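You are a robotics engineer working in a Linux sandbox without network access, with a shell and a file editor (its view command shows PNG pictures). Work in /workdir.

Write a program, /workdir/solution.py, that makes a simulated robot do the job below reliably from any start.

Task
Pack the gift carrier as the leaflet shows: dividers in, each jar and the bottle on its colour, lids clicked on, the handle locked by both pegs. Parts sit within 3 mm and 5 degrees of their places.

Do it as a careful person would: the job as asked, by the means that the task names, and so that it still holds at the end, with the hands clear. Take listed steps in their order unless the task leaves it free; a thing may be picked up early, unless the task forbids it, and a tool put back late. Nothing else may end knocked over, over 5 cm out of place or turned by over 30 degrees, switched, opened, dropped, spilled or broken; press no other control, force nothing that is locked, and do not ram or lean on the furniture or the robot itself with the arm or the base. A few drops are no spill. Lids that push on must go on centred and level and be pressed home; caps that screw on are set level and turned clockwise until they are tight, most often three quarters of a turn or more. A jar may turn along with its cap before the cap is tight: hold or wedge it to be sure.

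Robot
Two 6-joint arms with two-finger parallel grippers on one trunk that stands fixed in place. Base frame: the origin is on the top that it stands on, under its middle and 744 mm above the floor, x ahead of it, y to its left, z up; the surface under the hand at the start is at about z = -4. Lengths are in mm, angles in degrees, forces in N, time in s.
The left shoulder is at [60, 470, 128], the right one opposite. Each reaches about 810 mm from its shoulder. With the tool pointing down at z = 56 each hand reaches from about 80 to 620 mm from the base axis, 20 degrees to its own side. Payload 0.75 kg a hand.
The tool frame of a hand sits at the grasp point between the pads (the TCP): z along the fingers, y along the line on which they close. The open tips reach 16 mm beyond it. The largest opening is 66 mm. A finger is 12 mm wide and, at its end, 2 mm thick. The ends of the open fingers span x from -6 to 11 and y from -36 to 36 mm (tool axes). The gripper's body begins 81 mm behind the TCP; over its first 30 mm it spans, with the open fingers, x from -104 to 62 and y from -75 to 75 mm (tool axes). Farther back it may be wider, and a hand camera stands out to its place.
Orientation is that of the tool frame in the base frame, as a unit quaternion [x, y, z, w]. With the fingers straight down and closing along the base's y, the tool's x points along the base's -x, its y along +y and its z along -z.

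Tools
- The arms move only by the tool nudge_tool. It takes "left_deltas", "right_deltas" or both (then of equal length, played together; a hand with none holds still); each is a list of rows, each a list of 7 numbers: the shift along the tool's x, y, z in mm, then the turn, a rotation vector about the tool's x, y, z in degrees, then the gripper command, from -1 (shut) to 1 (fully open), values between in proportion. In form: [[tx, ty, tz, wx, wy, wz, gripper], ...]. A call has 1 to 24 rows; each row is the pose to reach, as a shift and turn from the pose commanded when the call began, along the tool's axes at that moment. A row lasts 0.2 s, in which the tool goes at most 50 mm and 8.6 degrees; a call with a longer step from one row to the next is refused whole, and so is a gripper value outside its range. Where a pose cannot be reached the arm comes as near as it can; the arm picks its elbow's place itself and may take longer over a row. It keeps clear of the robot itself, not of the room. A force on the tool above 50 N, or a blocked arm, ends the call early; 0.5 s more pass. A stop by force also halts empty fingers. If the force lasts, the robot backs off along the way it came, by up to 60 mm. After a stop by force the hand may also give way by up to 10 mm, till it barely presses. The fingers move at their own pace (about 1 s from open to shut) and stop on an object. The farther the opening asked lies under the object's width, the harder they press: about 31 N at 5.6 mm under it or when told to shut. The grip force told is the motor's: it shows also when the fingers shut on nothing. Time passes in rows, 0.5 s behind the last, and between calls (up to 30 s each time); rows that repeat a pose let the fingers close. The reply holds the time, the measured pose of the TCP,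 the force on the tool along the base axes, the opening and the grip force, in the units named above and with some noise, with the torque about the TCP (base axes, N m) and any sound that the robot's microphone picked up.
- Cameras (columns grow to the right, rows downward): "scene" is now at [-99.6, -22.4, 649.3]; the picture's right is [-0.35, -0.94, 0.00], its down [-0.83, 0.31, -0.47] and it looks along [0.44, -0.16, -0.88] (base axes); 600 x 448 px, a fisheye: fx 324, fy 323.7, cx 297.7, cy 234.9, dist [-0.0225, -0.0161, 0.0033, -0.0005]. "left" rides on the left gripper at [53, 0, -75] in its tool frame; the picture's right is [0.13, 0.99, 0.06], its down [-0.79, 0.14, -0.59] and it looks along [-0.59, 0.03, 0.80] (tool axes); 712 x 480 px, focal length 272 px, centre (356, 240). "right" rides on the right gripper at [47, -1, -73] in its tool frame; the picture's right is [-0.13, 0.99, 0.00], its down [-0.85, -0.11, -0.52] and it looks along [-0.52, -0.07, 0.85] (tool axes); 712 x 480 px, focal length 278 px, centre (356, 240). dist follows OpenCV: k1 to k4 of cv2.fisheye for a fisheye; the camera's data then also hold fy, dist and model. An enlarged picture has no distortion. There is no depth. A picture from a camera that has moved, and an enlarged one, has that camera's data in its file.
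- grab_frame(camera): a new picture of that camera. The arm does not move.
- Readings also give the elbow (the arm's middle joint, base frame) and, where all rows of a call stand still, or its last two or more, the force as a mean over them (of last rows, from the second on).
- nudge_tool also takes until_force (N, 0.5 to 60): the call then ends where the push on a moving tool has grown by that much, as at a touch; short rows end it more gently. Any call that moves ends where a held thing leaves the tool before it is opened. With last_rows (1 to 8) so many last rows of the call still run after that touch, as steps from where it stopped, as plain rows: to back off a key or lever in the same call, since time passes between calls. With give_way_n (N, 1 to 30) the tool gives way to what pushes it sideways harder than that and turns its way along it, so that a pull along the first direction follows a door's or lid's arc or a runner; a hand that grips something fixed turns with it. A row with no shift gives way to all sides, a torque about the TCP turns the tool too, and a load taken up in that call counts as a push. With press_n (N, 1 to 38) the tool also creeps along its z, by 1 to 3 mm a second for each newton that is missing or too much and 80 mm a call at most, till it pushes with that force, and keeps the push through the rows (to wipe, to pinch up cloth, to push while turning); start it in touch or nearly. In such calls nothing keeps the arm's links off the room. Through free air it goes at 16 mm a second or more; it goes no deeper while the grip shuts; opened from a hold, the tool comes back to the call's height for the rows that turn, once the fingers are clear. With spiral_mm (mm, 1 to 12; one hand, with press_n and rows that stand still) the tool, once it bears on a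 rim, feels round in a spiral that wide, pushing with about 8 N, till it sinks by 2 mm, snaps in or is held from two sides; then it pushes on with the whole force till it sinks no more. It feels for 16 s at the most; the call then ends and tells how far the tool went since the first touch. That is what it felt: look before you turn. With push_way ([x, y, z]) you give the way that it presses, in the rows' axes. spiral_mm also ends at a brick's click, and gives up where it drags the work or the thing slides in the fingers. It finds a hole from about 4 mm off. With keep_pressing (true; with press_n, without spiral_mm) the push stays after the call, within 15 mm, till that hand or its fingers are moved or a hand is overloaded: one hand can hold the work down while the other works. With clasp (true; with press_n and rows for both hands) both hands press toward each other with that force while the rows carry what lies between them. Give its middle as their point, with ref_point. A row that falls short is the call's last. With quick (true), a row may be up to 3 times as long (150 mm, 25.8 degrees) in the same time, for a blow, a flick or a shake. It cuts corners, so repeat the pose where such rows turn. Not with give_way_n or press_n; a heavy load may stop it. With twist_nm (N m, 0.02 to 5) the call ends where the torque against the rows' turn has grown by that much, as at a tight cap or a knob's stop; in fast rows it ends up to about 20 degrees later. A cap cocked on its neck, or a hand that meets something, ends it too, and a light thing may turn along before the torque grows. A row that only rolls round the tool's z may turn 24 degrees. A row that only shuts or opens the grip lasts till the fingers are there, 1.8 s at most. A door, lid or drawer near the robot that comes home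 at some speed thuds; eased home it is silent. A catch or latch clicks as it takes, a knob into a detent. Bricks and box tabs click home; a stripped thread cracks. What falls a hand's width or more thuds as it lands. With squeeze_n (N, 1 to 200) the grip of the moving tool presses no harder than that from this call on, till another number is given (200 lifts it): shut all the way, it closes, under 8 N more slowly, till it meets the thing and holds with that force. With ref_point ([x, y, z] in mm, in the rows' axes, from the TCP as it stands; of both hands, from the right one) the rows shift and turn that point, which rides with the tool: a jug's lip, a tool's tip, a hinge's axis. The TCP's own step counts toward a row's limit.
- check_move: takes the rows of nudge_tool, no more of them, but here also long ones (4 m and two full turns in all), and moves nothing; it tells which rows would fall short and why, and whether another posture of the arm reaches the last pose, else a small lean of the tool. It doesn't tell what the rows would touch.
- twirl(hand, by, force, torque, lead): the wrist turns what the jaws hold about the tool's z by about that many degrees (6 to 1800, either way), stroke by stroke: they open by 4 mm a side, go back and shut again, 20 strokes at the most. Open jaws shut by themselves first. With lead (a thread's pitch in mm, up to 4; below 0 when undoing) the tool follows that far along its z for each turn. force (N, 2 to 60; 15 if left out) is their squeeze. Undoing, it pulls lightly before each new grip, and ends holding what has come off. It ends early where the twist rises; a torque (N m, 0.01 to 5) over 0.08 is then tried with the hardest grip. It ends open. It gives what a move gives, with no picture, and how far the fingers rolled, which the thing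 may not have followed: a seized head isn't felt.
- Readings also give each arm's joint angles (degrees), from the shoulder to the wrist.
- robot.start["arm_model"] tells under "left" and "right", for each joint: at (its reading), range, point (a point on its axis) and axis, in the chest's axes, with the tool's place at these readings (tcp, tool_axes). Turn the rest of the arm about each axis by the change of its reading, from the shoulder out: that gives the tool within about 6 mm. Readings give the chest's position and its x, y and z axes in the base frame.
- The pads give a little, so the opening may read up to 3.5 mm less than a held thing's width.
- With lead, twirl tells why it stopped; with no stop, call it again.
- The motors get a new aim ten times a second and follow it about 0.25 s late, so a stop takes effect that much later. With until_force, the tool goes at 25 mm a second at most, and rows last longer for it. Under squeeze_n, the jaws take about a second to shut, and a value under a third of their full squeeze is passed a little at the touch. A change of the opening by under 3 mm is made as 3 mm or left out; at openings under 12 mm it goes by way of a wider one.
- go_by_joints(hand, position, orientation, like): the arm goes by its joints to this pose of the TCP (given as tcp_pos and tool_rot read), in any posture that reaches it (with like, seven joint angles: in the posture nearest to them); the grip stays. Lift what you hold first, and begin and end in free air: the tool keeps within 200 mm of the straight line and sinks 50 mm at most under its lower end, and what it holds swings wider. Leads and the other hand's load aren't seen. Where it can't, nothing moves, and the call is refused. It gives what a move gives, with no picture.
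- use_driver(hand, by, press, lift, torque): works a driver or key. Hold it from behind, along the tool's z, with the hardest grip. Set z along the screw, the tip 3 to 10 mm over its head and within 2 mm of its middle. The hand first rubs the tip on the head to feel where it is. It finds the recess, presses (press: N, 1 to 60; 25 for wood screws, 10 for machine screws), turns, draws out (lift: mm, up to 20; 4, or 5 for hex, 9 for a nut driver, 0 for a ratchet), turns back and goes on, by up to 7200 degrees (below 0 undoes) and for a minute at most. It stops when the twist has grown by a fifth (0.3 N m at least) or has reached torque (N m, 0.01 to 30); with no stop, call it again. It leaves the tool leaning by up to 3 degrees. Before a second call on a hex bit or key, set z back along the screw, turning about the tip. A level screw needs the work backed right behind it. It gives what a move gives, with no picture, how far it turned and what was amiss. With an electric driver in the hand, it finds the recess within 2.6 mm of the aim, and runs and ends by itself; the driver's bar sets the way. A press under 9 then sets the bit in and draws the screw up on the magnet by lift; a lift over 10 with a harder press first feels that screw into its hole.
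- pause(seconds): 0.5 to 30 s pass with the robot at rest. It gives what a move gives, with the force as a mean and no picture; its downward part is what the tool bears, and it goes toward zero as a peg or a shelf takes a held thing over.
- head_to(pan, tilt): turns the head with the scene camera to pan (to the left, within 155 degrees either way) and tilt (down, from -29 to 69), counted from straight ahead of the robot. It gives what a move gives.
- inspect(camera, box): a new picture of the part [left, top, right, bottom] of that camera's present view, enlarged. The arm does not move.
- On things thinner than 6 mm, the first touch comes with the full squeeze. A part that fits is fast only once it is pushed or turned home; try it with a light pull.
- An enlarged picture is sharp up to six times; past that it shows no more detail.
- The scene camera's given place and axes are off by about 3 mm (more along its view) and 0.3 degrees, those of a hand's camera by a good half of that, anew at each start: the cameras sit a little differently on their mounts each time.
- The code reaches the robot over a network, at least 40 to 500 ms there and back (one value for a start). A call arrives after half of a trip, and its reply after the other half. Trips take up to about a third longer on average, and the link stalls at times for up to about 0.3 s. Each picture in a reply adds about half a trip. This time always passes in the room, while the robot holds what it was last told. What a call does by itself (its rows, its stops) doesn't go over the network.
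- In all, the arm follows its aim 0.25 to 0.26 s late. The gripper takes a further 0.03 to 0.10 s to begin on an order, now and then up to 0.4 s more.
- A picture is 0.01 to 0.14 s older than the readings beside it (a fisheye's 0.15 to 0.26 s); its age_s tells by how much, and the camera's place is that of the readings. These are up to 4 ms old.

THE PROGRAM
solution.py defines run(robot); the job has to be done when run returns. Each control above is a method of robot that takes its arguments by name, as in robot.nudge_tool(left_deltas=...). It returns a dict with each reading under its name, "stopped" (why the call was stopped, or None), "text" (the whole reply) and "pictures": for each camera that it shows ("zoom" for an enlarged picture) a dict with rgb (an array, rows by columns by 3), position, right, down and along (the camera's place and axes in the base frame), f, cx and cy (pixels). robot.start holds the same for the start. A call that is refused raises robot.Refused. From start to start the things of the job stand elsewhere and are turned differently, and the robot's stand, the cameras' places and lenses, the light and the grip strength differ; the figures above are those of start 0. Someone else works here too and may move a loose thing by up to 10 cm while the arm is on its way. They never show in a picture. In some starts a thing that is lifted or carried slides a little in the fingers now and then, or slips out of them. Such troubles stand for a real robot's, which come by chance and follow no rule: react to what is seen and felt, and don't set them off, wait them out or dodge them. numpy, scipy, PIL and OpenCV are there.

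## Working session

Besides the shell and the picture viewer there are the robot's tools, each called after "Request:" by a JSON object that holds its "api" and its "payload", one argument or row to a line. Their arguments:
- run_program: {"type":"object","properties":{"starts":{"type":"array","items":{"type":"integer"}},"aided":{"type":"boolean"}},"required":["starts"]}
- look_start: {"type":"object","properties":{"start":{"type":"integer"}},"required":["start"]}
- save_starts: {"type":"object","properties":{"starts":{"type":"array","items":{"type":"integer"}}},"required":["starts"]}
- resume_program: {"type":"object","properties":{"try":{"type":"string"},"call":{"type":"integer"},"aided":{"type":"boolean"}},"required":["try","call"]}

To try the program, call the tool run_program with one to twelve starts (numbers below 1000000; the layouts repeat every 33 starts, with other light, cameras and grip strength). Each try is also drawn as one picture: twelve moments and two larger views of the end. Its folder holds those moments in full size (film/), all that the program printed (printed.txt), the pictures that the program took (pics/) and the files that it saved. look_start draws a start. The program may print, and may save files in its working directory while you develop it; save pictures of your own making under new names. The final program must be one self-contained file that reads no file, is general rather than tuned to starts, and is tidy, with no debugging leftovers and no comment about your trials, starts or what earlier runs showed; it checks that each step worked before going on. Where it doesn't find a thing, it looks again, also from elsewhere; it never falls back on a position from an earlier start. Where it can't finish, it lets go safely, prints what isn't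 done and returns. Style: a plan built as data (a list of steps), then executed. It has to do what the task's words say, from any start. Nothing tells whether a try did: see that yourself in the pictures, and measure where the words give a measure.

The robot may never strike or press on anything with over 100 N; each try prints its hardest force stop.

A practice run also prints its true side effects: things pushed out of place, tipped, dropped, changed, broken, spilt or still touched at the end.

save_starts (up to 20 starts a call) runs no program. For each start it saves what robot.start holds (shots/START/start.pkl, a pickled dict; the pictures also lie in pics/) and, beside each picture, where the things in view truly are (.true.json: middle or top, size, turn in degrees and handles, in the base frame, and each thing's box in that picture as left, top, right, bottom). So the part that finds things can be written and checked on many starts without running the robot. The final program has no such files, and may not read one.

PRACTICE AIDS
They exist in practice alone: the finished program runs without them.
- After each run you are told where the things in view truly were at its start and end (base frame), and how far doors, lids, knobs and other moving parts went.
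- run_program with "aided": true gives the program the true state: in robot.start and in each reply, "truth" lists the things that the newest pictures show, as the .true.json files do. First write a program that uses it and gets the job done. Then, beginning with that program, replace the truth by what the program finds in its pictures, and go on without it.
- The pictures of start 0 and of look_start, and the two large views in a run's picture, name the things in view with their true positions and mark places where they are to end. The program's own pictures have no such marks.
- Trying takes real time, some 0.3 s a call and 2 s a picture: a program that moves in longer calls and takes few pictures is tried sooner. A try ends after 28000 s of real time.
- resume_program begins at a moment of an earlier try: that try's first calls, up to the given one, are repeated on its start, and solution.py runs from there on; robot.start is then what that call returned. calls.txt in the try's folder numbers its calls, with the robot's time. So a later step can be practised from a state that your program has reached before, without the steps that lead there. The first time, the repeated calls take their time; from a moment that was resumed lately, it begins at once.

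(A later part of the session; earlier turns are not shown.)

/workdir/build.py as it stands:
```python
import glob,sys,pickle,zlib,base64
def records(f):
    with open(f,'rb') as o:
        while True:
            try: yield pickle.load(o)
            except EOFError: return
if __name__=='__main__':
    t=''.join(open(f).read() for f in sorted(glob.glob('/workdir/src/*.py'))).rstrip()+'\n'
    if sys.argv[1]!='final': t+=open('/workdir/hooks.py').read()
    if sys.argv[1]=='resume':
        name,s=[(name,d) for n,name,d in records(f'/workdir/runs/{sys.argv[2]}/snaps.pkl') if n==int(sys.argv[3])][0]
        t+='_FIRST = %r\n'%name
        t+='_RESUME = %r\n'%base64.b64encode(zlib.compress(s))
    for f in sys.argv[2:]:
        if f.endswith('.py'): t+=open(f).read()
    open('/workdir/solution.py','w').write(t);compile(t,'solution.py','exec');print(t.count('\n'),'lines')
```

Request:
{"api": "run_program", "payload": {
  "starts": [66,67,68,69,70,71,72,73,74,75],
  "aided": true
}}

```text
start 66: the program ran to its end; ended at 978 s after 667 calls; force stops 0; side effects: none; picture: runs/041_start66/film.png
truly, at the start (base frame, mm): gift carrier middle [211.0, -16.0, 17.0], turned -93.0 degrees; long divider middle [268.0, 279.0, 16.0], turned 70.0 degrees; short divider middle [231.0, 292.0, 16.0], turned 71.0 degrees; short divider middle [195.0, 306.0, 16.0], turned -111.0 degrees; star anise jar middle [299.0, -139.0, 26.0], turned -97.0 degrees; cinnamon jar middle [398.0, -411.0, 26.0], turned -76.0 degrees; clove jar middle [320.0, -195.0, 26.0], turned -51.0 degrees; cardamom jar middle [336.0, -359.0, 26.0], turned -23.0 degrees; coriander jar middle [343.0, -289.0, 26.0], turned -42.0 degrees; fish sauce bottle middle [424.0, -223.0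, 42.0], turned -48.0 degrees; carrying handle middle [378.0, 134.0, 57.0], turned -98.0 degrees; locking peg middle [133.0, 255.0, 4.0], turned 108.0 degrees; locking peg middle [365.0, 312.0, 4.0], turned 64.0 degrees; jar lid middle [89.0, -142.0, 3.0], turned -64.0 degrees; jar lid middle [233.0, -222.0, 3.0], turned 32.0 degrees; jar lid middle [220.0, -282.0, 3.0], turned 111.0 degrees
truly, at the end (base frame, mm): gift carrier middle [211.0, -16.0, 17.0], turned -93.0 degrees; long divider middle [211.0, -16.0, 22.0], turned 87.0 degrees; short divider middle [210.0, -46.0, 22.0], turned 177.0 degrees; short divider middle [212.0, 13.0, 22.0], turned 177.0 degrees; star anise jar middle [184.0, 44.0, 36.0], turned -138.0 degrees; cinnamon jar middle [181.0, -14.0, 36.0], turned -49.0 degrees; clove jar middle [178.0, -74.0, 36.0], turned -92.0 degrees; cardamom jar middle [243.0, 41.0, 36.0], turned -3.0 degrees; coriander jar middle [237.0, -76.0, 36.0], turned -36.0 degrees; fish sauce bottle middle [240.0, -18.0, 52.0], turned -43.0 degrees; carrying handle middle [211.0, -16.0, 65.0], turned -93.0 degrees; locking peg middle [216.0, 99.0, 23.0], turned 87.0 degrees; locking peg middle [205.0, -132.0, 23.0], turned -93.0 degrees; jar lid middle [237.0, -76.0, 63.0], turned -112.0 degrees; jar lid middle [184.0, 44.0, 63.0], turned 29.0 degrees; jar lid middle [181.0, -14.0, 63.0], turned 108.0 degrees
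The carrier is packed and its handle is locked.
calls 667 cpu 71

start 67: the program ran to its end; ended at 875 s after 724 calls; force stops 0; side effects: none; picture: runs/041_start67/film.png
truly, at the start (base frame, mm): gift carrier middle [297.0, 101.0, 15.0], turned 87.0 degrees; long divider middle [331.0, 333.0, 14.0], turned 93.0 degrees; short divider middle [292.0, 331.0, 14.0], turned 93.0 degrees; short divider middle [253.0, 330.0, 14.0], turned 93.0 degrees; star anise jar middle [342.0, -157.0, 23.0], turned -91.0 degrees; cinnamon jar middle [397.0, -215.0, 23.0], turned -173.0 degrees; clove jar middle [444.0, -125.0, 23.0], turned -151.0 degrees; cardamom jar middle [429.0, -322.0, 23.0], turned 113.0 degrees; coriander jar middle [370.0, -88.0, 23.0], turned -95.0 degrees; fish sauce bottle middle [321.0, -273.0, 39.0], turned 168.0 degrees; carrying handle middle [444.0, 208.0, 55.0], turned -100.0 degrees; locking peg middle [149.0, 329.0, 1.0], turned 84.0 degrees; locking peg middle [96.0, -224.0, 1.0], turned 13.0 degrees; jar lid middle [180.0, 55.0, 1.0], turned 55.0 degrees; jar lid middle [127.0, -90.0, 1.0], turned -5.0 degrees; jar lid middle [397.0, 421.0, 1.0], turned -98.0 degrees
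truly, at the end (base frame, mm): gift carrier middle [296.0, 103.0, 15.0], turned 87.0 degrees; long divider middle [296.0, 103.0, 20.0], turned 87.0 degrees; short divider middle [294.0, 74.0, 20.0], turned 177.0 degrees; short divider middle [298.0, 132.0, 20.0], turned 177.0 degrees; star anise jar middle [322.0, 43.0, 33.0], turned -101.0 degrees; cinnamon jar middle [325.0, 102.0, 33.0], turned -108.0 degrees; clove jar middle [329.0, 161.0, 33.0], turned 169.0 degrees; cardamom jar middle [264.0, 46.0, 33.0], turned 141.0 degrees; coriander jar middle [269.0, 165.0, 33.0], turned -89.0 degrees; fish sauce bottle middle [267.0, 105.0, 49.0], turned -164.0 degrees; carrying handle middle [297.0, 103.0, 63.0], turned -93.0 degrees; locking peg middle [302.0, 218.0, 20.0], turned 87.0 degrees; locking peg middle [290.0, -13.0, 20.0], turned -93.0 degrees; jar lid middle [325.0, 102.0, 61.0], turned 35.0 degrees; jar lid middle [329.0, 161.0, 61.0], turned 24.0 degrees; jar lid middle [322.0, 43.0, 61.0], turned -130.0 degrees
peg 1: peg 1 is 0.2 mm and 8.6 degrees off its place
The carrier is packed and its handle is locked.
calls 724 cpu 63

start 68: the program ran to its end; ended at 923 s after 652 calls; force stops 0; side effects: none; picture: runs/041_start68/film.png
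truly, at the start (base frame, mm): gift carrier middle [204.0, -13.0, 20.0], turned -90.0 degrees; long divider middle [230.0, 261.0, 18.0], turned 80.0 degrees; short divider middle [188.0, 268.0, 18.0], turned 80.0 degrees; short divider middle [120.0, 284.0, 14.0], turned 81.0 degrees; star anise jar middle [327.0, -330.0, 29.0], turned -99.0 degrees; cinnamon jar middle [220.0, -179.0, 29.0], turned -167.0 degrees; clove jar middle [171.0, -360.0, 29.0], turned -109.0 degrees; cardamom jar middle [300.0, -260.0, 29.0], turned -100.0 degrees; coriander jar middle [238.0, -250.0, 29.0], turned 45.0 degrees; fish sauce bottle middle [297.0, -191.0, 46.0], turned -114.0 degrees; carrying handle middle [349.0, 116.0, 63.0], turned -95.0 degrees; locking peg middle [8.0, -148.0, 5.0], turned -156.0 degrees; locking peg middle [287.0, 309.0, 5.0], turned 84.0 degrees; jar lid middle [0.0, 343.0, 4.0], turned 117.0 degrees; jar lid middle [75.0, -238.0, 4.0], turned -100.0 degrees; jar lid middle [-74.0, -262.0, 4.0], turned -176.0 degrees
truly, at the end (base frame, mm): gift carrier middle [204.0, -14.0, 20.0], turned -90.0 degrees; long divider middle [204.0, -14.0, 25.0], turned 90.0 degrees; short divider middle [204.0, -46.0, 25.0], turned 180.0 degrees; short divider middle [204.0, 17.0, 25.0], turned 0.0 degrees; star anise jar middle [173.0, 50.0, 40.0], turned -76.0 degrees; cinnamon jar middle [173.0, -13.0, 40.0], turned 164.0 degrees; clove jar middle [172.0, -77.0, 40.0], turned -107.0 degrees; cardamom jar middle [236.0, 50.0, 40.0], turned -106.0 degrees; coriander jar middle [235.0, -78.0, 40.0], turned 68.0 degrees; fish sauce bottle middle [236.0, -14.0, 57.0], turned -115.0 degrees; carrying handle middle [204.0, -14.0, 71.0], turned -90.0 degrees;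 locking peg middle [203.0, -139.0, 25.0], turned -90.0 degrees; locking peg middle [204.0, 111.0, 25.0], turned 90.0 degrees; jar lid middle [236.0, 50.0, 69.0], turned 42.0 degrees; jar lid middle [172.0, -77.0, 69.0], turned -132.0 degrees; jar lid middle [173.0, -13.0, 69.0], turned 109.0 degrees
short divider 1: the left arm was stopped: stopped in row 5 (left hand): the held thing left the tool; the commanded pose is now the measured one
jar 2: the jar is not where it was seen
The carrier is packed and its handle is locked.
calls 652 cpu 70

start 69: the program ran to its end; ended at 983 s after 688 calls; force stops 0; side effects: none; picture: runs/041_start69/film.png
truly, at the start (base frame, mm): gift carrier middle [219.0, 52.0, 18.0], turned -99.0 degrees; long divider middle [219.0, 261.0, 17.0], turned 71.0 degrees; short divider middle [184.0, 273.0, 17.0], turned 71.0 degrees; short divider middle [149.0, 285.0, 17.0], turned 71.0 degrees; star anise jar middle [232.0, -289.0, 26.0], turned 19.0 degrees; cinnamon jar middle [413.0, -235.0, 26.0], turned -88.0 degrees; cardamom jar middle [404.0, -305.0, 26.0], turned -67.0 degrees; clove jar middle [270.0, -183.0, 26.0], turned -109.0 degrees; coriander jar middle [358.0, -133.0, 26.0], turned 169.0 degrees; fish sauce bottle middle [365.0, -395.0, 41.0], turned 129.0 degrees; carrying handle middle [406.0, 67.0, 56.0], turned -103.0 degrees; locking peg middle [96.0, -189.0, 5.0], turned -65.0 degrees; locking peg middle [458.0, -15.0, 5.0], turned 89.0 degrees; jar lid middle [173.0, -135.0, 5.0], turned 90.0 degrees; jar lid middle [315.0, 293.0, 5.0], turned -123.0 degrees; jar lid middle [64.0, -233.0, 5.0], turned 69.0 degrees
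truly, at the end (base frame, mm): gift carrier middle [219.0, 52.0, 18.0], turned -99.0 degrees; long divider middle [219.0, 52.0, 22.0], turned 81.0 degrees; short divider middle [223.0, 79.0, 22.0], turned -9.0 degrees; short divider middle [215.0, 24.0, 22.0], turned -9.0 degrees; star anise jar middle [201.0, 110.0, 35.0], turned 47.0 degrees; cinnamon jar middle [193.0, 55.0, 35.0], turned -90.0 degrees; cardamom jar middle [183.0, 2.0, 35.0], turned -61.0 degrees; clove jar middle [255.0, 101.0, 35.0], turned -81.0 degrees; coriander jar middle [238.0, -7.0, 35.0], turned 153.0 degrees; fish sauce bottle middle [246.0, 49.0, 50.0], turned -46.0 degrees; carrying handle middle [220.0, 52.0, 63.0], turned -99.0 degrees; locking peg middle [203.0, -56.0, 23.0], turned -99.0 degrees; locking peg middle [236.0, 160.0, 23.0], turned 81.0 degrees; jar lid middle [201.0, 110.0, 61.0], turned 99.0 degrees; jar lid middle [193.0, 55.0, 61.0], turned -148.0 degrees; jar lid middle [238.0, -7.0, 61.0], turned 15.0 degrees
bottle: the right arm was stopped: stopped in row 6 (right hand): the held thing left the tool; the commanded pose is now the measured one
The carrier is packed and its handle is locked.
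calls 688 cpu 83

start 70: the program ran to its end; ended at 863 s after 633 calls; force stops 0; side effects: none; picture: runs/041_start70/film.png
truly, at the start (base frame, mm): gift carrier middle [291.0, 27.0, 18.0], turned -92.0 degrees; long divider middle [236.0, 258.0, 17.0], turned 108.0 degrees; short divider middle [198.0, 245.0, 17.0], turned 108.0 degrees; short divider middle [160.0, 232.0, 17.0], turned 108.0 degrees; star anise jar middle [387.0, -262.0, 27.0], turned 162.0 degrees; cinnamon jar middle [363.0, -155.0, 27.0], turned -86.0 degrees; clove jar middle [444.0, -361.0, 27.0], turned -59.0 degrees; cardamom jar middle [449.0, -186.0, 27.0], turned 42.0 degrees; coriander jar middle [271.0, -283.0, 27.0], turned -94.0 degrees; fish sauce bottle middle [212.0, -359.0, 43.0], turned -11.0 degrees; carrying handle middle [396.0, 200.0, 59.0], turned -83.0 degrees; locking peg middle [443.0, -75.0, 4.0], turned 61.0 degrees; locking peg middle [192.0, -188.0, 4.0], turned 102.0 degrees; jar lid middle [112.0, -66.0, 3.0], turned -55.0 degrees; jar lid middle [472.0, 386.0, 3.0], turned -91.0 degrees; jar lid middle [84.0, -296.0, 3.0], turned 173.0 degrees
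truly, at the end (base frame, mm): gift carrier middle [292.0, 26.0, 18.0], turned -91.0 degrees; long divider middle [292.0, 26.0, 23.0], turned 89.0 degrees; short divider middle [291.0, -5.0, 23.0], turned -1.0 degrees; short divider middle [292.0, 56.0, 23.0], turned 179.0 degrees; star anise jar middle [263.0, 86.0, 37.0], turned -154.0 degrees; cinnamon jar middle [262.0, 27.0, 37.0], turned -95.0 degrees; clove jar middle [260.0, -34.0, 37.0], turned -38.0 degrees; cardamom jar middle [323.0, 85.0, 37.0], turned 101.0 degrees; coriander jar middle [321.0, -35.0, 37.0], turned -95.0 degrees; fish sauce bottle middle [322.0, 25.0, 53.0], turned -103.0 degrees; carrying handle middle [292.0, 25.0, 67.0], turned -91.0 degrees; locking peg middle [295.0, 144.0, 23.0], turned 89.0 degrees; locking peg middle [289.0, -93.0, 23.0], turned -91.0 degrees; jar lid middle [260.0, -34.0, 65.0], turned -72.0 degrees; jar lid middle [262.0, 27.0, 65.0], turned -123.0 degrees; jar lid middle [321.0, -35.0, 65.0], turned 78.0 degrees
The carrier is packed and its handle is locked.
calls 633 cpu 64

start 71: the program ran to its end; ended at 875 s after 656 calls; force stops 0; side effects: none; picture: runs/041_start71/film.png
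truly, at the start (base frame, mm): gift carrier middle [271.0, 44.0, 15.0], turned -87.0 degrees; long divider middle [311.0, 274.0, 14.0], turned 93.0 degrees; short divider middle [269.0, 272.0, 14.0], turned 93.0 degrees; short divider middle [228.0, 270.0, 14.0], turned 93.0 degrees; star anise jar middle [321.0, -198.0, 24.0], turned -74.0 degrees; cinnamon jar middle [410.0, -105.0, 24.0], turned -74.0 degrees; clove jar middle [319.0, -358.0, 24.0], turned 88.0 degrees; cardamom jar middle [464.0, -207.0, 24.0], turned -114.0 degrees; coriander jar middle [305.0, -125.0, 24.0], turned 22.0 degrees; fish sauce bottle middle [476.0, -316.0, 41.0], turned -32.0 degrees; carrying handle middle [377.0, 231.0, 58.0], turned -92.0 degrees; locking peg middle [208.0, -170.0, 0.0], turned 130.0 degrees; locking peg middle [216.0, -294.0, 0.0], turned 111.0 degrees; jar lid middle [111.0, 326.0, 0.0], turned 5.0 degrees; jar lid middle [237.0, -236.0, 0.0], turned 62.0 degrees; jar lid middle [186.0, 381.0, 0.0], turned -71.0 degrees
truly, at the end (base frame, mm): gift carrier middle [271.0, 44.0, 15.0], turned -87.0 degrees; long divider middle [271.0, 43.0, 20.0], turned 93.0 degrees; short divider middle [273.0, 12.0, 20.0], turned -177.0 degrees; short divider middle [269.0, 75.0, 20.0], turned -177.0 degrees; star anise jar middle [237.0, 105.0, 35.0], turned -42.0 degrees; cinnamon jar middle [239.0, 42.0, 35.0], turned -80.0 degrees; clove jar middle [242.0, -20.0, 35.0], turned 114.0 degrees; cardamom jar middle [299.0, 109.0, 35.0], turned -45.0 degrees; coriander jar middle [305.0, -17.0, 35.0], turned 18.0 degrees; fish sauce bottle middle [302.0, 45.0, 51.0], turned -15.0 degrees; carrying handle middle [271.0, 43.0, 66.0], turned -87.0 degrees; locking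 peg middle [277.0, -79.0, 20.0], turned -87.0 degrees; locking peg middle [266.0, 167.0, 20.0], turned 93.0 degrees; jar lid middle [305.0, -17.0, 64.0], turned -82.0 degrees; jar lid middle [242.0, -20.0, 64.0], turned 64.0 degrees; jar lid middle [299.0, 109.0, 64.0], turned 7.0 degrees
The carrier is packed and its handle is locked.
calls 656 cpu 66

start 72: the program ran to its end; ended at 903 s after 646 calls; force stops 0; side effects: none; picture: runs/041_start72/film.png
truly, at the start (base frame, mm): gift carrier middle [183.0, 8.0, 15.0], turned -97.0 degrees; long divider middle [119.0, 264.0, 14.0], turned 80.0 degrees; short divider middle [82.0, 270.0, 14.0], turned 80.0 degrees; short divider middle [46.0, 277.0, 14.0], turned 80.0 degrees; star anise jar middle [206.0, -184.0, 24.0], turned -91.0 degrees; cinnamon jar middle [169.0, -250.0, 24.0], turned -155.0 degrees; cardamom jar middle [327.0, -386.0, 24.0], turned -111.0 degrees; clove jar middle [294.0, -168.0, 24.0], turned -101.0 degrees; coriander jar middle [207.0, -382.0, 24.0], turned 81.0 degrees; fish sauce bottle middle [371.0, -298.0, 38.0], turned 175.0 degrees; carrying handle middle [365.0, 138.0, 53.0], turned -81.0 degrees; locking peg middle [292.0, -18.0, 2.0], turned -63.0 degrees; locking peg middle [137.0, -139.0, 2.0], turned 112.0 degrees; jar lid middle [24.0, -153.0, 2.0], turned -102.0 degrees; jar lid middle [221.0, 384.0, 2.0], turned 23.0 degrees; jar lid middle [23.0, -272.0, 2.0], turned -73.0 degrees
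truly, at the end (base frame, mm): gift carrier middle [184.0, 8.0, 15.0], turned -97.0 degrees; long divider middle [183.0, 8.0, 20.0], turned 83.0 degrees; short divider middle [187.0, 35.0, 20.0], turned 173.0 degrees; short divider middle [180.0, -20.0, 20.0], turned 173.0 degrees; star anise jar middle [162.0, 67.0, 33.0], turned -120.0 degrees; cinnamon jar middle [155.0, 12.0, 33.0], turned -140.0 degrees; cardamom jar middle [149.0, -43.0, 33.0], turned -6.0 degrees; clove jar middle [218.0, 60.0, 33.0], turned -115.0 degrees; coriander jar middle [204.0, -52.0, 33.0], turned 90.0 degrees; fish sauce bottle middle [211.0, 5.0, 48.0], turned 174.0 degrees; carrying handle middle [184.0, 8.0, 61.0], turned -97.0 degrees; locking peg middle [170.0, -101.0, 20.0], turned -97.0 degrees; locking peg middle [196.0, 118.0, 20.0], turned 83.0 degrees; jar lid middle [218.0, 60.0, 59.0], turned -94.0 degrees; jar lid middle [162.0, 67.0, 59.0], turned -75.0 degrees; jar lid middle [204.0, -52.0, 59.0], turned -139.0 degrees
peg 2: the peg is not where it was seen
The carrier is packed and its handle is locked.
calls 646 cpu 70

start 73: the program ran to its end; ended at 797 s after 627 calls; force stops 0; side effects: none; picture: runs/041_start73/film.png
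truly, at the start (base frame, mm): gift carrier middle [261.0, -2.0, 11.0], turned -93.0 degrees; long divider middle [233.0, 274.0, 10.0], turned 54.0 degrees; short divider middle [203.0, 296.0, 10.0], turned 54.0 degrees; short divider middle [173.0, 317.0, 10.0], turned 54.0 degrees; star anise jar middle [345.0, -402.0, 19.0], turned 146.0 degrees; cinnamon jar middle [314.0, -230.0, 19.0], turned -133.0 degrees; clove jar middle [279.0, -320.0, 19.0], turned -20.0 degrees; cardamom jar middle [469.0, -202.0, 19.0], turned -11.0 degrees; coriander jar middle [367.0, -202.0, 19.0], turned -170.0 degrees; fish sauce bottle middle [445.0, -329.0, 34.0], turned -74.0 degrees; carrying handle middle [397.0, 128.0, 49.0], turned -88.0 degrees; locking peg middle [154.0, -222.0, -2.0], turned -78.0 degrees; locking peg middle [453.0, -136.0, -2.0], turned -80.0 degrees; jar lid middle [258.0, 476.0, -2.0], turned -107.0 degrees; jar lid middle [224.0, -219.0, -2.0], turned 162.0 degrees; jar lid middle [114.0, -278.0, -2.0], turned -58.0 degrees
truly, at the end (base frame, mm): gift carrier middle [261.0, -4.0, 11.0], turned -93.0 degrees; long divider middle [261.0, -4.0, 15.0], turned 88.0 degrees; short divider middle [260.0, -31.0, 15.0], turned 177.0 degrees; short divider middle [263.0, 24.0, 15.0], turned -2.0 degrees; star anise jar middle [237.0, 53.0, 28.0], turned -178.0 degrees; cinnamon jar middle [233.0, -2.0, 28.0], turned -113.0 degrees; clove jar middle [231.0, -57.0, 28.0], turned -7.0 degrees; cardamom jar middle [291.0, 51.0, 28.0], turned 2.0 degrees; coriander jar middle [286.0, -62.0, 28.0], turned -165.0 degrees; fish sauce bottle middle [288.0, -4.0, 43.0], turned -46.0 degrees; carrying handle middle [261.0, -3.0, 56.0], turned -93.0 degrees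; locking peg middle [256.0, -113.0, 16.0], turned -93.0 degrees; locking peg middle [266.0, 106.0, 16.0], turned 87.0 degrees; jar lid middle [291.0, 51.0, 54.0], turned -152.0 degrees; jar lid middle [231.0, -57.0, 54.0], turned 147.0 degrees; jar lid middle [233.0, -2.0, 54.0], turned -90.0 degrees
The carrier is packed and its handle is locked.
calls 627 cpu 63

start 74: the program ran to its end; ended at 867 s after 650 calls; force stops 0; side effects: none; picture: runs/041_start74/film.png
truly, at the start (base frame, mm): gift carrier middle [326.0, 40.0, 20.0], turned -96.0 degrees; long divider middle [365.0, 280.0, 19.0], turned 83.0 degrees; short divider middle [325.0, 285.0, 19.0], turned 83.0 degrees; short divider middle [284.0, 290.0, 19.0], turned 83.0 degrees; star anise jar middle [402.0, -291.0, 30.0], turned -113.0 degrees; cinnamon jar middle [265.0, -323.0, 30.0], turned -89.0 degrees; cardamom jar middle [378.0, -205.0, 30.0], turned -88.0 degrees; clove jar middle [325.0, -141.0, 30.0], turned -160.0 degrees; coriander jar middle [488.0, -257.0, 30.0], turned -90.0 degrees; fish sauce bottle middle [306.0, -237.0, 46.0], turned 7.0 degrees; carrying handle middle [432.0, 155.0, 62.0], turned -83.0 degrees; locking peg middle [135.0, -82.0, 6.0], turned 154.0 degrees; locking peg middle [433.0, -74.0, 6.0], turned -156.0 degrees; jar lid middle [258.0, 384.0, 6.0], turned -100.0 degrees; jar lid middle [241.0, -155.0, 6.0], turned -75.0 degrees; jar lid middle [104.0, -171.0, 6.0], turned -135.0 degrees
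truly, at the end (base frame, mm): gift carrier middle [327.0, 39.0, 20.0], turned -96.0 degrees; long divider middle [327.0, 39.0, 25.0], turned 84.0 degrees; short divider middle [331.0, 70.0, 25.0], turned 173.0 degrees; short divider middle [324.0, 9.0, 25.0], turned 174.0 degrees; star anise jar middle [303.0, 105.0, 40.0], turned -74.0 degrees; cinnamon jar middle [296.0, 44.0, 40.0], turned -95.0 degrees; cardamom jar middle [289.0, -19.0, 40.0], turned -86.0 degrees; clove jar middle [363.0, 97.0, 40.0], turned -138.0 degrees; coriander jar middle [350.0, -25.0, 40.0], turned -81.0 degrees; fish sauce bottle middle [358.0, 36.0, 56.0], turned 2.0 degrees; carrying handle middle [327.0, 40.0, 71.0], turned -96.0 degrees; locking peg middle [314.0, -81.0, 26.0], turned -96.0 degrees; locking peg middle [340.0, 160.0, 26.0], turned 84.0 degrees; jar lid middle [303.0, 105.0, 68.0], turned -136.0 degrees; jar lid middle [289.0, -19.0, 68.0], turned -81.0 degrees; jar lid middle [350.0, -25.0, 68.0], turned 173.0 degrees
The carrier is packed and its handle is locked.
calls 650 cpu 59

start 75: the program ran to its end; ended at 958 s after 630 calls; force stops 0; side effects: none; picture: runs/041_start75/film.png
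truly, at the start (base frame, mm): gift carrier middle [273.0, 31.0, 16.0], turned -85.0 degrees; long divider middle [339.0, 266.0, 15.0], turned 79.0 degrees; short divider middle [300.0, 274.0, 15.0], turned 79.0 degrees; short divider middle [261.0, 281.0, 15.0], turned 79.0 degrees; star anise jar middle [448.0, -347.0, 25.0], turned -86.0 degrees; cinnamon jar middle [176.0, -246.0, 25.0], turned 16.0 degrees; clove jar middle [295.0, -179.0, 25.0], turned 9.0 degrees; cardamom jar middle [312.0, -297.0, 25.0], turned -93.0 degrees; coriander jar middle [426.0, -223.0, 25.0], turned -153.0 degrees; fish sauce bottle middle [353.0, -251.0, 41.0], turned 22.0 degrees; carrying handle middle [424.0, 153.0, 57.0], turned -100.0 degrees; locking peg middle [195.0, 415.0, 2.0], turned 21.0 degrees; locking peg middle [240.0, -195.0, 2.0], turned 17.0 degrees; jar lid middle [142.0, -165.0, 1.0], turned 58.0 degrees; jar lid middle [502.0, 304.0, 1.0], turned -93.0 degrees; jar lid middle [172.0, -345.0, 1.0], turned -69.0 degrees
truly, at the end (base frame, mm): gift carrier middle [273.0, 30.0, 16.0], turned -85.0 degrees; long divider middle [273.0, 30.0, 21.0], turned 95.0 degrees; short divider middle [276.0, 0.0, 21.0], turned -175.0 degrees; short divider middle [271.0, 60.0, 21.0], turned -174.0 degrees; star anise jar middle [237.0, 85.0, 35.0], turned -66.0 degrees; cinnamon jar middle [243.0, 27.0, 35.0], turned -2.0 degrees; clove jar middle [249.0, -32.0, 35.0], turned 14.0 degrees; cardamom jar middle [297.0, 93.0, 35.0], turned -35.0 degrees; coriander jar middle [309.0, -29.0, 35.0], turned -141.0 degrees; fish sauce bottle middle [303.0, 34.0, 51.0], turned 46.0 degrees; carrying handle middle [273.0, 30.0, 65.0], turned -85.0 degrees; locking peg middle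 [262.0, 148.0, 21.0], turned 95.0 degrees; locking peg middle [284.0, -88.0, 21.0], turned -85.0 degrees; jar lid middle [243.0, 27.0, 63.0], turned 33.0 degrees; jar lid middle [309.0, -29.0, 63.0], turned -52.0 degrees; jar lid middle [297.0, 93.0, 63.0], turned 176.0 degrees
bottle: the right arm was stopped: stopped in row 6 (right hand): the held thing left the tool; the commanded pose is now the measured one
The carrier is packed and its handle is locked.
calls 630 cpu 63
```

```bash
cd /workdir && python3 chk.py $(ls runs | grep ^041_) 2>&1 || ./py chk.py $(ls runs | grep ^041_)
```

```text
041_start66 div 0.7 0.7 0.1 end j0.2 j0.6 j0.9 j0.9 j0.4 b0.8 h0.8 p0.3 p0.5/3 | true jars 0.3 0.9 0.8 0.1 0.4 0.4 tilts p4 p4 snaps 5 watches 40
041_start67 div 0.6 0.7 0.5 end j0.4 j1.1 j1.2 j0.4 j1.9 b0.7 h0.8 p0.3/8 p0.2/4 | true jars 0.5 0.8 1.3 0.5 2.2 0.8 tilts p4 p4 snaps 5 watches 40
041_start68 div 0.5 0.7 0.4 end j0.7 j0.7 j0.7 j0.4 j0.4 b0.9 h0.9 p0.8 p0.4/4 | true jars 0.8 1.3 0.5 0.6 0.4 0.5 tilts p4 p4 snaps 5 watches 39
041_start69 div 0.2 0.7 0.7 end j0.7 j0.9 j0.3 j0.4 j1.0 b1.4 h0.8 p0.4/7 p0.3/4 | true jars 1.3 1.7 0.8 1.6 0.3 1.4 tilts p4 p4 snaps 5 watches 38
041_start70 div 0.6 0.7 0.5 end j0.3 j1.0 j0.7 j0.4 j0.4 b0.8 h0.7 p0.4/8 p0.6/4 | true jars 0.7 0.5 0.7 0.5 0.5 0.0 tilts p4 p4 snaps 5 watches 38
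041_start71 div 0.6 0.4 0.8 end j0.2 j0.7 j0.7 j0.5 j1.4 b0.7 h0.8 p0.6 p0.8/3 | true jars 0.2 1.2 0.8 1.3 0.3 0.6 tilts p4 p4 snaps 5 watches 38
041_start72 div 0.9 0.2 0.3 end j0.7 j1.0 j0.2 j1.5 j0.3 b0.6 h0.7 p0.3/1 p0.6/4 | true jars 0.4 1.0 0.8 0.4 1.7 0.2 tilts p4 p4 snaps 5 watches 37
041_start73 div 0.9 1.0 0.7 end j1.1 j0.5 j1.4 j1.5 j1.1 b1.4 h0.9 p0.6/1 p0.4/4 | true jars 1.2 0.6 0.9 0.7 1.6 1.2 tilts p4 p4 snaps 5 watches 37
041_start74 div 0.3 0.8 0.9 end j0.4 j1.2 j1.0 j0.4 j0.8 b0.8 h1.0 p0.5/7 p0.6/3 | true jars 1.3 1.5 0.9 1.2 1.0 0.4 tilts p4 p4 snaps 5 watches 38
041_start75 div 0.8 0.9 0.9 end j1.2 j0.5 j1.7 j1.5 j0.3 b1.1 h0.7 p0.3/2 p0.5/4 | true jars 2.0 0.3 0.6 0.6 2.1 1.2 tilts p4 p4 snaps 5 watches 36
```

```bash
cd /workdir && cat src/a_geom.py src/e_arm.py src/i_job.py
```

```text
import contextlib
import functools
import itertools
from collections import namedtuple

import cv2
import numpy as np
from scipy import ndimage
from scipy.linalg import block_diag
from scipy.optimize import least_squares, linear_sum_assignment
from scipy.spatial.transform import Rotation

cv2.setNumThreads(1)

# ---------------------------------------------------------------- geometry (mm, degrees)

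RAD = np.pi / 180
EX, EZ = np.eye(3)[[0, 2]]
norm = np.linalg.norm
inv = np.linalg.inv


def rot(vector):
    """Rotation matrix of a rotation vector."""
    return cv2.Rodrigues(np.asarray(vector, float) * RAD)[0]


def rotvec(R):
    return Rotation.from_matrix(R[:3, :3]).as_rotvec() / RAD


def rx(a):
    return rot([a, 0, 0])


def ry(a):
    return rot([0, a, 0])


def rz(a):
    return rot([0, 0, a])


def pose(R=None, p=(0, 0, 0)):
    T = np.eye(4)
    if R is not None:
        T[:3, :3] = R
    T[:3, 3] = p
    return T


def shift(x=0.0, y=0.0, z=0.0):
    return pose(p=(x, y, z))


def apply(T, points):
    return np.asarray(points, float) @ T[:3, :3].T + T[:3, 3]


def twist(x):
    """The pose of a shift x[:3] and a turn x[3:]."""
    return pose(rot(x[3:]), x[:3])


def between(A, B):
    """Shift and turn that lead from pose A to pose B, along A's axes."""
    D = inv(A) @ B
    return np.concatenate([D[:3, 3], rotvec(D)])


def heading(T):
    return np.arctan2(T[1, 0], T[0, 0]) / RAD


def lean(T):
    return np.arccos(np.clip(T[2, 2], -1, 1)) / RAD


def wrap(a, period=360.0):
    return (a + period / 2) % period - period / 2


def unit(v):
    return v / (norm(v, axis=-1, keepdims=True) + 1e-12)


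def rigid(T):
    """The nearest true pose."""
    u, _, v = np.linalg.svd(T[:3, :3])
    return pose(u @ v, T[:3, 3])


def straight(A, B, step, turn=5.0):
    """Poses from A (left out) to B, at most step and turn apart."""
    way = between(A, B)
    n = int(max(norm(way[:3]) / step, norm(way[3:]) / turn)) + 1
    return [A @ twist(way * (i + 1) / n) for i in range(n)]


def spread(*sigmas):
    return np.diag(np.square(sigmas).astype(float) + 1e-8)


# ---------------------------------------------------------------- moving a soft arm

OPEN = 66.0
STIFFNESS = np.array([85, 265, 240, 57, 110, 25]) * RAD


class Setback(Exception):
    """Something did not go as planned; the step may be tried again."""


class Arm:
    """One arm. Its motors rest off their aims by a sag and a friction play, which are learnt as it
    moves; its readings are off by errors that are found from the hand camera's pictures."""

    def __init__(self, robot, side):
        self.robot, self.side = robot, side
        self.home = pose(down(-100 * SIDES[side], 38), (310, 325 if side == "left" else -370, 320))
        self.offsets, self.footing, self.fix = np.zeros(6), np.eye(4), np.eye(4)
        self.tool = Frame(np.eye(4))
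        self.pads = Frame(shift(*PAD), self.tool)
        self.hand = Thing("hand", hand_shape(), np.eye(4), self.tool)
        self.held, self.hold, self.opening, self.sounds = None, None, OPEN, ""
        self.pushing, self.tried = np.zeros(6), []
        self.play, self.doubt = np.zeros(12), spread(*[0.15] * 6, *[0.06] * 6)
        self.read(robot.start)
        self.aim = self.tool.T.copy()
        self.lens = robot.start["pictures"][side]
        self.told_mount = inv(self.aim) @ camera_pose(self.lens)
        self.camera = Frame(self.told_mount.copy(), self.tool)

    def read(self, reply):
        self.gap = reply[self.side + "_finger_gap"]
        self.sounds += str(reply.get("heard") or "")
        turn = Rotation.from_quat(reply[self.side + "_tool_rot"]).as_matrix()
        self.stand_at(pose(turn, reply[self.side + "_tcp_pos"]))

    def stand_at(self, reading):
        self.q = inverse(self.side, reading)
        self.tool.T = self.fix @ self.model(self.q)

    def model(self, q):
        return self.footing @ forward(self.side, q + self.offsets)

    def keep_fix(self):
        """Take the tool's frame, as pictures have just placed it, as right for this neighbourhood."""
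        self.fix = rigid(self.tool.T @ inv(self.model(self.q)))

    def drop_fix(self):
        self.fix, self.tool.T = np.eye(4), self.model(self.q)

    def joints(self, T):
        return inverse(self.side, inv(self.fix @ self.footing) @ T) - self.offsets

    def strain(self, T, spare=0.0, room=122.0):
        """A cost of tool poses; it is infinite where a joint has less than spare to go,
        or where the hand has less than room from the axis of the arm's foot."""
        at = OUTLINE @ T[..., :3, :3].swapaxes(-1, -2) + T[..., None, :3, 3] - shoulder(self.side)
        at[..., 2] = np.maximum(at[..., 2] + 40, 0)
        gap = norm(at, axis=-1).min(-1)
        crowding = np.where(gap > room, (np.maximum(140 - gap, 0) / 7) ** 2, np.inf)
        return strain(self.side, self.joints(T), spare) + crowding

    def lag(self, q, ways):
        """How far the aims lie from the joints when these last moved in the given ways."""
        load = gravity(self.side, q)
        sag = -load * (0, 0.17, 0.1, 0.8, 0.6, 0)
        friction = np.array([0.15, 0.15 + 0.1 * abs(load[1]), 0.1 + 0.08 * abs(load[2]), 0.1, 0.14, 0.15])
        return sag + self.play[:6] + ways * (friction + self.play[6:])

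    def learn(self, ways):
        moved = np.eye(6)[abs(ways) == 1]
        H = np.hstack([moved, moved * ways])
        back = moved @ inv(jacobian(self.side, self.q))
        noise = back @ spread(0.3, 0.3, 0.3, 0.15, 0.15, 0.15) @ back.T + 0.04 ** 2 * np.eye(len(H))
        gain = self.doubt @ H.T @ inv(H @ self.doubt @ H.T + noise)
        surprise = inverse(self.side, self.aim) - self.q - self.lag(self.q, ways)
        self.play += gain @ moved @ np.clip(surprise, -0.6, 0.6)
        self.doubt -= gain @ H @ self.doubt

    def send(self, aims):
        """Command these poses, one a row."""
        rows = [T for A, B in zip([self.aim, *aims], aims) for T in straight(A, B, 48, 8.3)]
        for first in range(0, len(rows), 24):
            part = rows[first:first + 24]
            deltas = [[*between(self.aim, T).tolist(), 2 * self.opening / OPEN - 1] for T in part]
            self.order(self.robot.nudge_tool, part[-1], **{self.side + "_deltas": deltas})

    def order(self, control, aim, **arguments):
        """Make a call that moves the arm, and keep track of the pose that it commands."""
        try:
            reply = control(**arguments)
        except self.robot.Refused as refusal:
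            raise Setback(f"the {self.side} arm refused a move: {refusal}") from refusal
        self.read(reply)
        self.aim = rigid(aim)
        if reply["stopped"]:
            self.aim = forward(self.side, self.q)
            raise Setback(f"the {self.side} arm was stopped: {reply['stopped']}")
        if "out of reach" in reply["text"]:
            self.aim = forward(self.side, self.q + self.lag(self.q, 0))
            raise Setback(f"the {self.side} arm fell short of a pose")

    def move(self, poses, push=(0, 0, 0), free=True):
        """Lead the tool through these poses, and end with a push (N) on what it touches."""
        path = self.joints(np.array(poses))
        ways = np.clip(np.diff([self.q, *path], axis=0) * len(path) / 0.06, -1, 1)
        torque = 1e-3 * jacobian(self.side, path[-1])[:3].T @ push / RAD
        beyond = np.linspace(self.pushing, torque / STIFFNESS, len(path) + 1)[1:]
        self.pushing = beyond[-1]
        far = min(norm(poses[-1][:3, 3] - self.tool.T[:3, 3]) + 3 * abs(path[-1] - self.q).max(), 250)
        self.doubt += spread(*[0.02 + 0.0005 * far] * 6, *[0.008] * 6)
        self.send([forward(self.side, q + self.lag(q, way) + more) for q, way, more in zip(path, ways, beyond)])
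        if free:
            self.learn(ways[-1])

    def glide(self, T, step=6.0, free=True):
        self.move(straight(self.tool.T, T, step, 2.5), free=free)

    def settle(self, T, within, step=6.0, tries=4):
        """Glide to a pose and correct till the tool is that near it, sideways."""
        for _ in range(tries):
            self.glide(T, step)
            miss, turn = self.tool.T[:3, 3] - T[:3, 3], rotvec(self.tool.T @ inv(T))
            if norm(miss) > 9:
                raise Setback(f"something holds the {self.side} hand back")
            if norm([*miss * (1, 1, 0.5), *turn * (0.5, 0.5, 1)]) < within:
                break

    def lower(self, T):
        """Sink to a pose in short strokes, or till something bears the hand up."""
        for stage in straight(self.tool.T, T, 10):
            self.glide(stage, 2, free=False)
            if self.tool.T[2, 3] > stage[2, 3] + 5:
                break
        self.relax()

    def relax(self):
        """Stay, and push on nothing."""
        self.move([self.tool.T] * 2, free=False)

    def fingers(self, opening):
        self.opening = float(np.clip(opening, 0, OPEN))
        self.send([self.aim] * 2)
        self.doubt += spread(0, 0.08, 0.06, 0.05, 0.08, 0, *[0] * 6)

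    def go_home_by_joints(self):
        """A move to a pose given outright, after which the commanded pose is known exactly."""
        mirror = np.tile((-SIDES[self.side], 1), 3)
        self.order(self.robot.go_by_joints, self.home, hand=self.side, position=self.home[:3, 3].tolist(),
                   orientation=Rotation.from_matrix(self.home[:3, :3]).as_quat().tolist(),
                   like=np.insert(mirror * inverse(self.side, self.home), 2, 0).tolist())

    def parked(self):
        return norm(between(self.home, self.tool.T)) < 40

    def points(self):
        """Points on the hand and on what it holds, along the tool's axes."""
        points = [hand_points(max(self.gap, self.opening))]
        if self.held:
            points.append(apply(inv(self.tool.T) @ self.held.W, self.held.shape.points[::2]))
        return np.vstack(points)

    def blocks(self):
        """Convex blocks, in the world, that cover the arm."""
        _, points, _ = linkage(self.side, self.q + self.offsets)
        cube = patch(*[(-34, 34)] * 3)
        limbs = [np.vstack([cube + points[i], cube + points[i + 1]]) for i in (1, 2)]
        return [apply(self.tool.T, block) for block in hand_blocks(self.gap)] + limbs

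    def view(self):
        picture = self.robot.grab_frame(camera=self.side)["pictures"][self.side]
        self.stand_at(camera_pose(picture) @ inv(self.told_mount))
        view = View(picture, self.camera)
        view.cover(self.blocks()[:2], 5)
        return view


# ---------------------------------------------------------------- the job

# A step puts a part of some kind (and hue), by a skill, at a seat that is given in the frame of the
# carrier or of the part of an earlier step. A step without a part checks all earlier ones.
Step = namedtuple("Step", "name kind skill seat on hue", defaults=(None,) * 5)
TRIES = 8


def survey(robot, arms):
    """Find the carrier, learn the arms' errors from it, and then find all the parts."""
    scene = Scene(robot, arms)
    views = scene.overview()
    scene.find_carrier(views)
    scene.find_lacking(views, toppled=False)
    study_arms(scene, views)
    views, studied = scene.overview(), scene.carrier.T
    scene.follow_carrier(views)
    if norm(between(studied, scene.carrier.T)) > 2:
        raise Setback("the carrier was moved while it was looked at")
    scene.things = [thing for thing in scene.things if thing.kind not in KINDS]
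    scene.find_lacking(views, toppled=False)
    scene.find_rack(views)
    return scene, views


def make_plan(scene, views):
    """The steps of the leaflet, with the colours that the carrier's cells show."""
    def seat(x, y, z, yaw=0):
        return pose(rz(yaw), np.multiply((x, y, z), scene.scale))

    hues = {cell: scene.tint(views, scene.carrier, (band(10, [FLOOR + 0.4]) + (*cell, 0)) * scene.scale)[0]
            for cell in CELLS}
    blue = min(CELLS, key=lambda cell: abs(wrap(hues[cell] - KINDS["bottle"].hue)))
    cells = sorted((cell for cell in CELLS if cell != blue), key=lambda cell: cell[1] == blue[1])
    return [
        Step("long divider", "long divider", slot_in, seat(0, 0, FLOOR)),
        Step("short divider 1", "short divider", slot_in, seat(-30, 0, FLOOR, 90)),
        Step("short divider 2", "short divider", slot_in, seat(30, 0, FLOOR, 90)),
        *(Step(f"jar {i}", "jar", stand_in, seat(*cell, FLOOR), hue=hues[cell]) for i, cell in enumerate(cells, 1)),
        Step("bottle", "bottle", stand_in, seat(*blue, FLOOR)),
        *(Step(f"lid {i}", "lid", click_on, seat(0, 0, LID_SEAT), on=f"jar {i}") for i in range(1, 6)),
        Step("check of the cells"),
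        Step("handle", "handle", slot_in, seat(0, 0, 8)),
        Step("peg 1", "peg", pin_in, seat(1.7 - SOCKET_END, 0, PEG_HOLE - 8)),
        Step("peg 2", "peg", pin_in, seat(SOCKET_END - 1.7, 0, PEG_HOLE - 8, 180)),
        Step("last check"),
    ]


def search_table(scene):
    """Look, with the hands' cameras, for what the scene camera does not show."""
    for arm in scene.arms:
        for T in lookouts(scene, arm):
            if scene.lacking():
                travel(scene, arm, T)
                scene.find_lacking([arm.view()])


def choose(scene, step, plan, done):
    """The loose parts that would do for a step."""
    things = scene.loose(step.kind)
    if step.hue is not None and things:
        steps = [other for other in plan if other.kind == step.kind and other.name not in done]
        unlike = abs(wrap(np.subtract.outer([other.hue for other in steps], [thing.hue for thing in things])))
        things = [things[j] for i, j in zip(*linear_sum_assignment(unlike ** 2)) if steps[i] is step]
    if not things:
        raise Setback(f"no {step.kind} for it is to be seen")
    return things


def verify(scene, things, done, arm=None):
    """Measure seated parts; the step of one that is off its place is to be done again.
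    While the handle is not in the way, what stands loose in a cell is held to less than is allowed."""
    views = look_at_carrier(scene)
    for name, thing in list(done.items()):
        if thing in things and thing.parent is scene.carrier:
            miss, turn = measure(scene, views, thing, arm)
            strict = thing.kind in ("jar", "bottle") and "handle" not in done
            limit = min(WELL_PLACED + 0.2 * thing.doubts, MISS_ALLOWED) if strict else MISS_ALLOWED
            if miss > limit or turn > TURN_ALLOWED + TURN_DOUBT:
                thing.doubts += 1
                thing.attach(None)
                del done[name]
                raise Setback(f"{name} is {miss:.1f} mm and {turn:.1f} degrees off its place")


def perform(scene, step, plan, done):
    """Fetch the part of a step, seat it, and measure how it sits. A fall may have shifted what is packed."""
    seat = Frame(step.seat, done[step.on] if step.on else scene.carrier)
    for _ in range(6):
        things = [arm.held for arm in scene.arms if arm.held] or choose(scene, step, plan, done)
        carry = next_carry(scene, things, seat.W)
        arm, thing = carry.arm, carry.thing
        take(scene, carry)
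        if carry.place is None:
            break
        aloft = (carry.place @ carry.left)[2, 3] > scene.level + MEETING_HEIGHT - 1
        (hold_out if aloft else set_down)(scene, arm, carry.place)
    else:
        raise Setback(f"the {step.kind} gets no nearer to its place")
    if scene.shaken:
        verify(scene, scene.all("jar", "bottle"), done, arm)
        scene.shaken = bool(scene.lost)
    thing.seat = seat
    step.skill(scene, arm, seat)
    done[step.name] = thing
    verify(scene, thing.chain(), done, arm)


def review(scene, step, plan, done):
    """With the hands out of the way, measure all packed parts that are still in sight."""
    for arm in scene.arms:
        park(scene, arm)
    verify(scene, scene.all("jar", "bottle", "handle", "peg"), done)
    done[step.name] = None


def back_out(scene, arm):
    """Free a hand, with what it holds, from what it is close to."""
    with contextlib.suppress(Setback):
        check_hold(scene, arm)
    if not arm.held and arm.opening < arm.gap - 3:
        arm.fingers(arm.gap + ROOM_TO_LEAVE)
    out = way_out(scene, arm.held) if arm.held else retreat(arm.tool.T)
    poses = [shift(*out * way) @ arm.tool.T for way in range(0, 55, 5)]
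    free = scene.clearance(poses, arm.points(), [arm.tool], 5).argmax()
    if free:
        arm.glide(poses[free], 3, free=False)


def put_aside(scene, arm):
    """Put the held thing at a free place, upright if the hold allows it."""
    thing, near = arm.held, (200, 200 * SIDES[arm.side])
    hold = arm.hold._replace(T=inv(thing.W) @ arm.tool.T)
    for low, attitude, more in itertools.product((0, 15, 30), (UPRIGHT, KINDS[thing.kind].toppled), (0, 3, 7)):
        options = [(*reach_cost(scene, arm, thing, hold, place), place)
                   for place in free_places(scene, thing, near, 45, 6, attitude, low + more)]
        cost, grip, place = min(options, key=lambda option: option[0], default=(np.inf, None, None))
        if np.isfinite(cost):
            thing.T = thing.T @ hold.T @ inv(grip)
            return set_down(scene, arm, place)
    raise Setback(f"there is no room to set the {thing.kind} down")


def recover(scene):
    """After a setback: free the hands, and find out anew where everything is."""
    for arm in sorted(scene.arms, key=lambda arm: bool(arm.held)):
        back_out(scene, arm)
        park(scene, arm)
        arm.go_home_by_joints()
        with contextlib.suppress(Setback):
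            check_hold(scene, arm)
    views = scene.overview()
    scene.follow_carrier(views)
    scene.update(views)
    for arm in scene.arms:
        if arm.held:
            put_aside(scene, arm)
    search_table(scene)


def withdraw(scene, arm):
    """Leave a hand empty and out of the way; what cannot be put aside is set down where it is."""
    with contextlib.suppress(Setback):
        back_out(scene, arm)
        if arm.held:
            put_aside(scene, arm)
    if arm.held:
        arm.lower(shift(z=scene.level - arm.tool.T[2, 3]) @ arm.tool.T)
        let_go(scene, arm)
    park(scene, arm)


def execute(scene, plan, done):
    """Always work on the first step that is not done, till none is left or one has failed too often."""
    failures, upset = {step.name: 0 for step in plan}, bool(scene.lacking())
    while len(done) < len(plan) and max(failures.values()) < TRIES:
        step = next(step for step in plan if step.name not in done)
        try:
            if upset:
                recover(scene)
            (perform if step.kind else review)(scene, step, plan, done)
            upset = bool(scene.lost)
        except Setback as setback:
            print(f"{step.name}: {setback}")
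            failures[step.name] += 1
            upset = True
    for arm in sorted(scene.arms, key=lambda arm: bool(arm.held)):
        try:
            withdraw(scene, arm)
        except Setback as setback:
            print(f"The {arm.side} hand is not parked: {setback}")


def run(robot):
    arms = [Arm(robot, side) for side in SIDES]
    for _ in range(3):
        try:
            for arm in arms:
                arm.go_home_by_joints()
            scene, views = survey(robot, arms)
            break
        except Setback as setback:
            print(f"survey: {setback}")
    else:
        print("Not done: the whole job, since the kit was not made out.")
        return
    plan, done = make_plan(scene, views), {}
    execute(scene, plan, done)
    left = [step.name for step in plan if step.name not in done]
    print("Not done: " + ", ".join(left) if left else "The carrier is packed and its handle is locked.")
```

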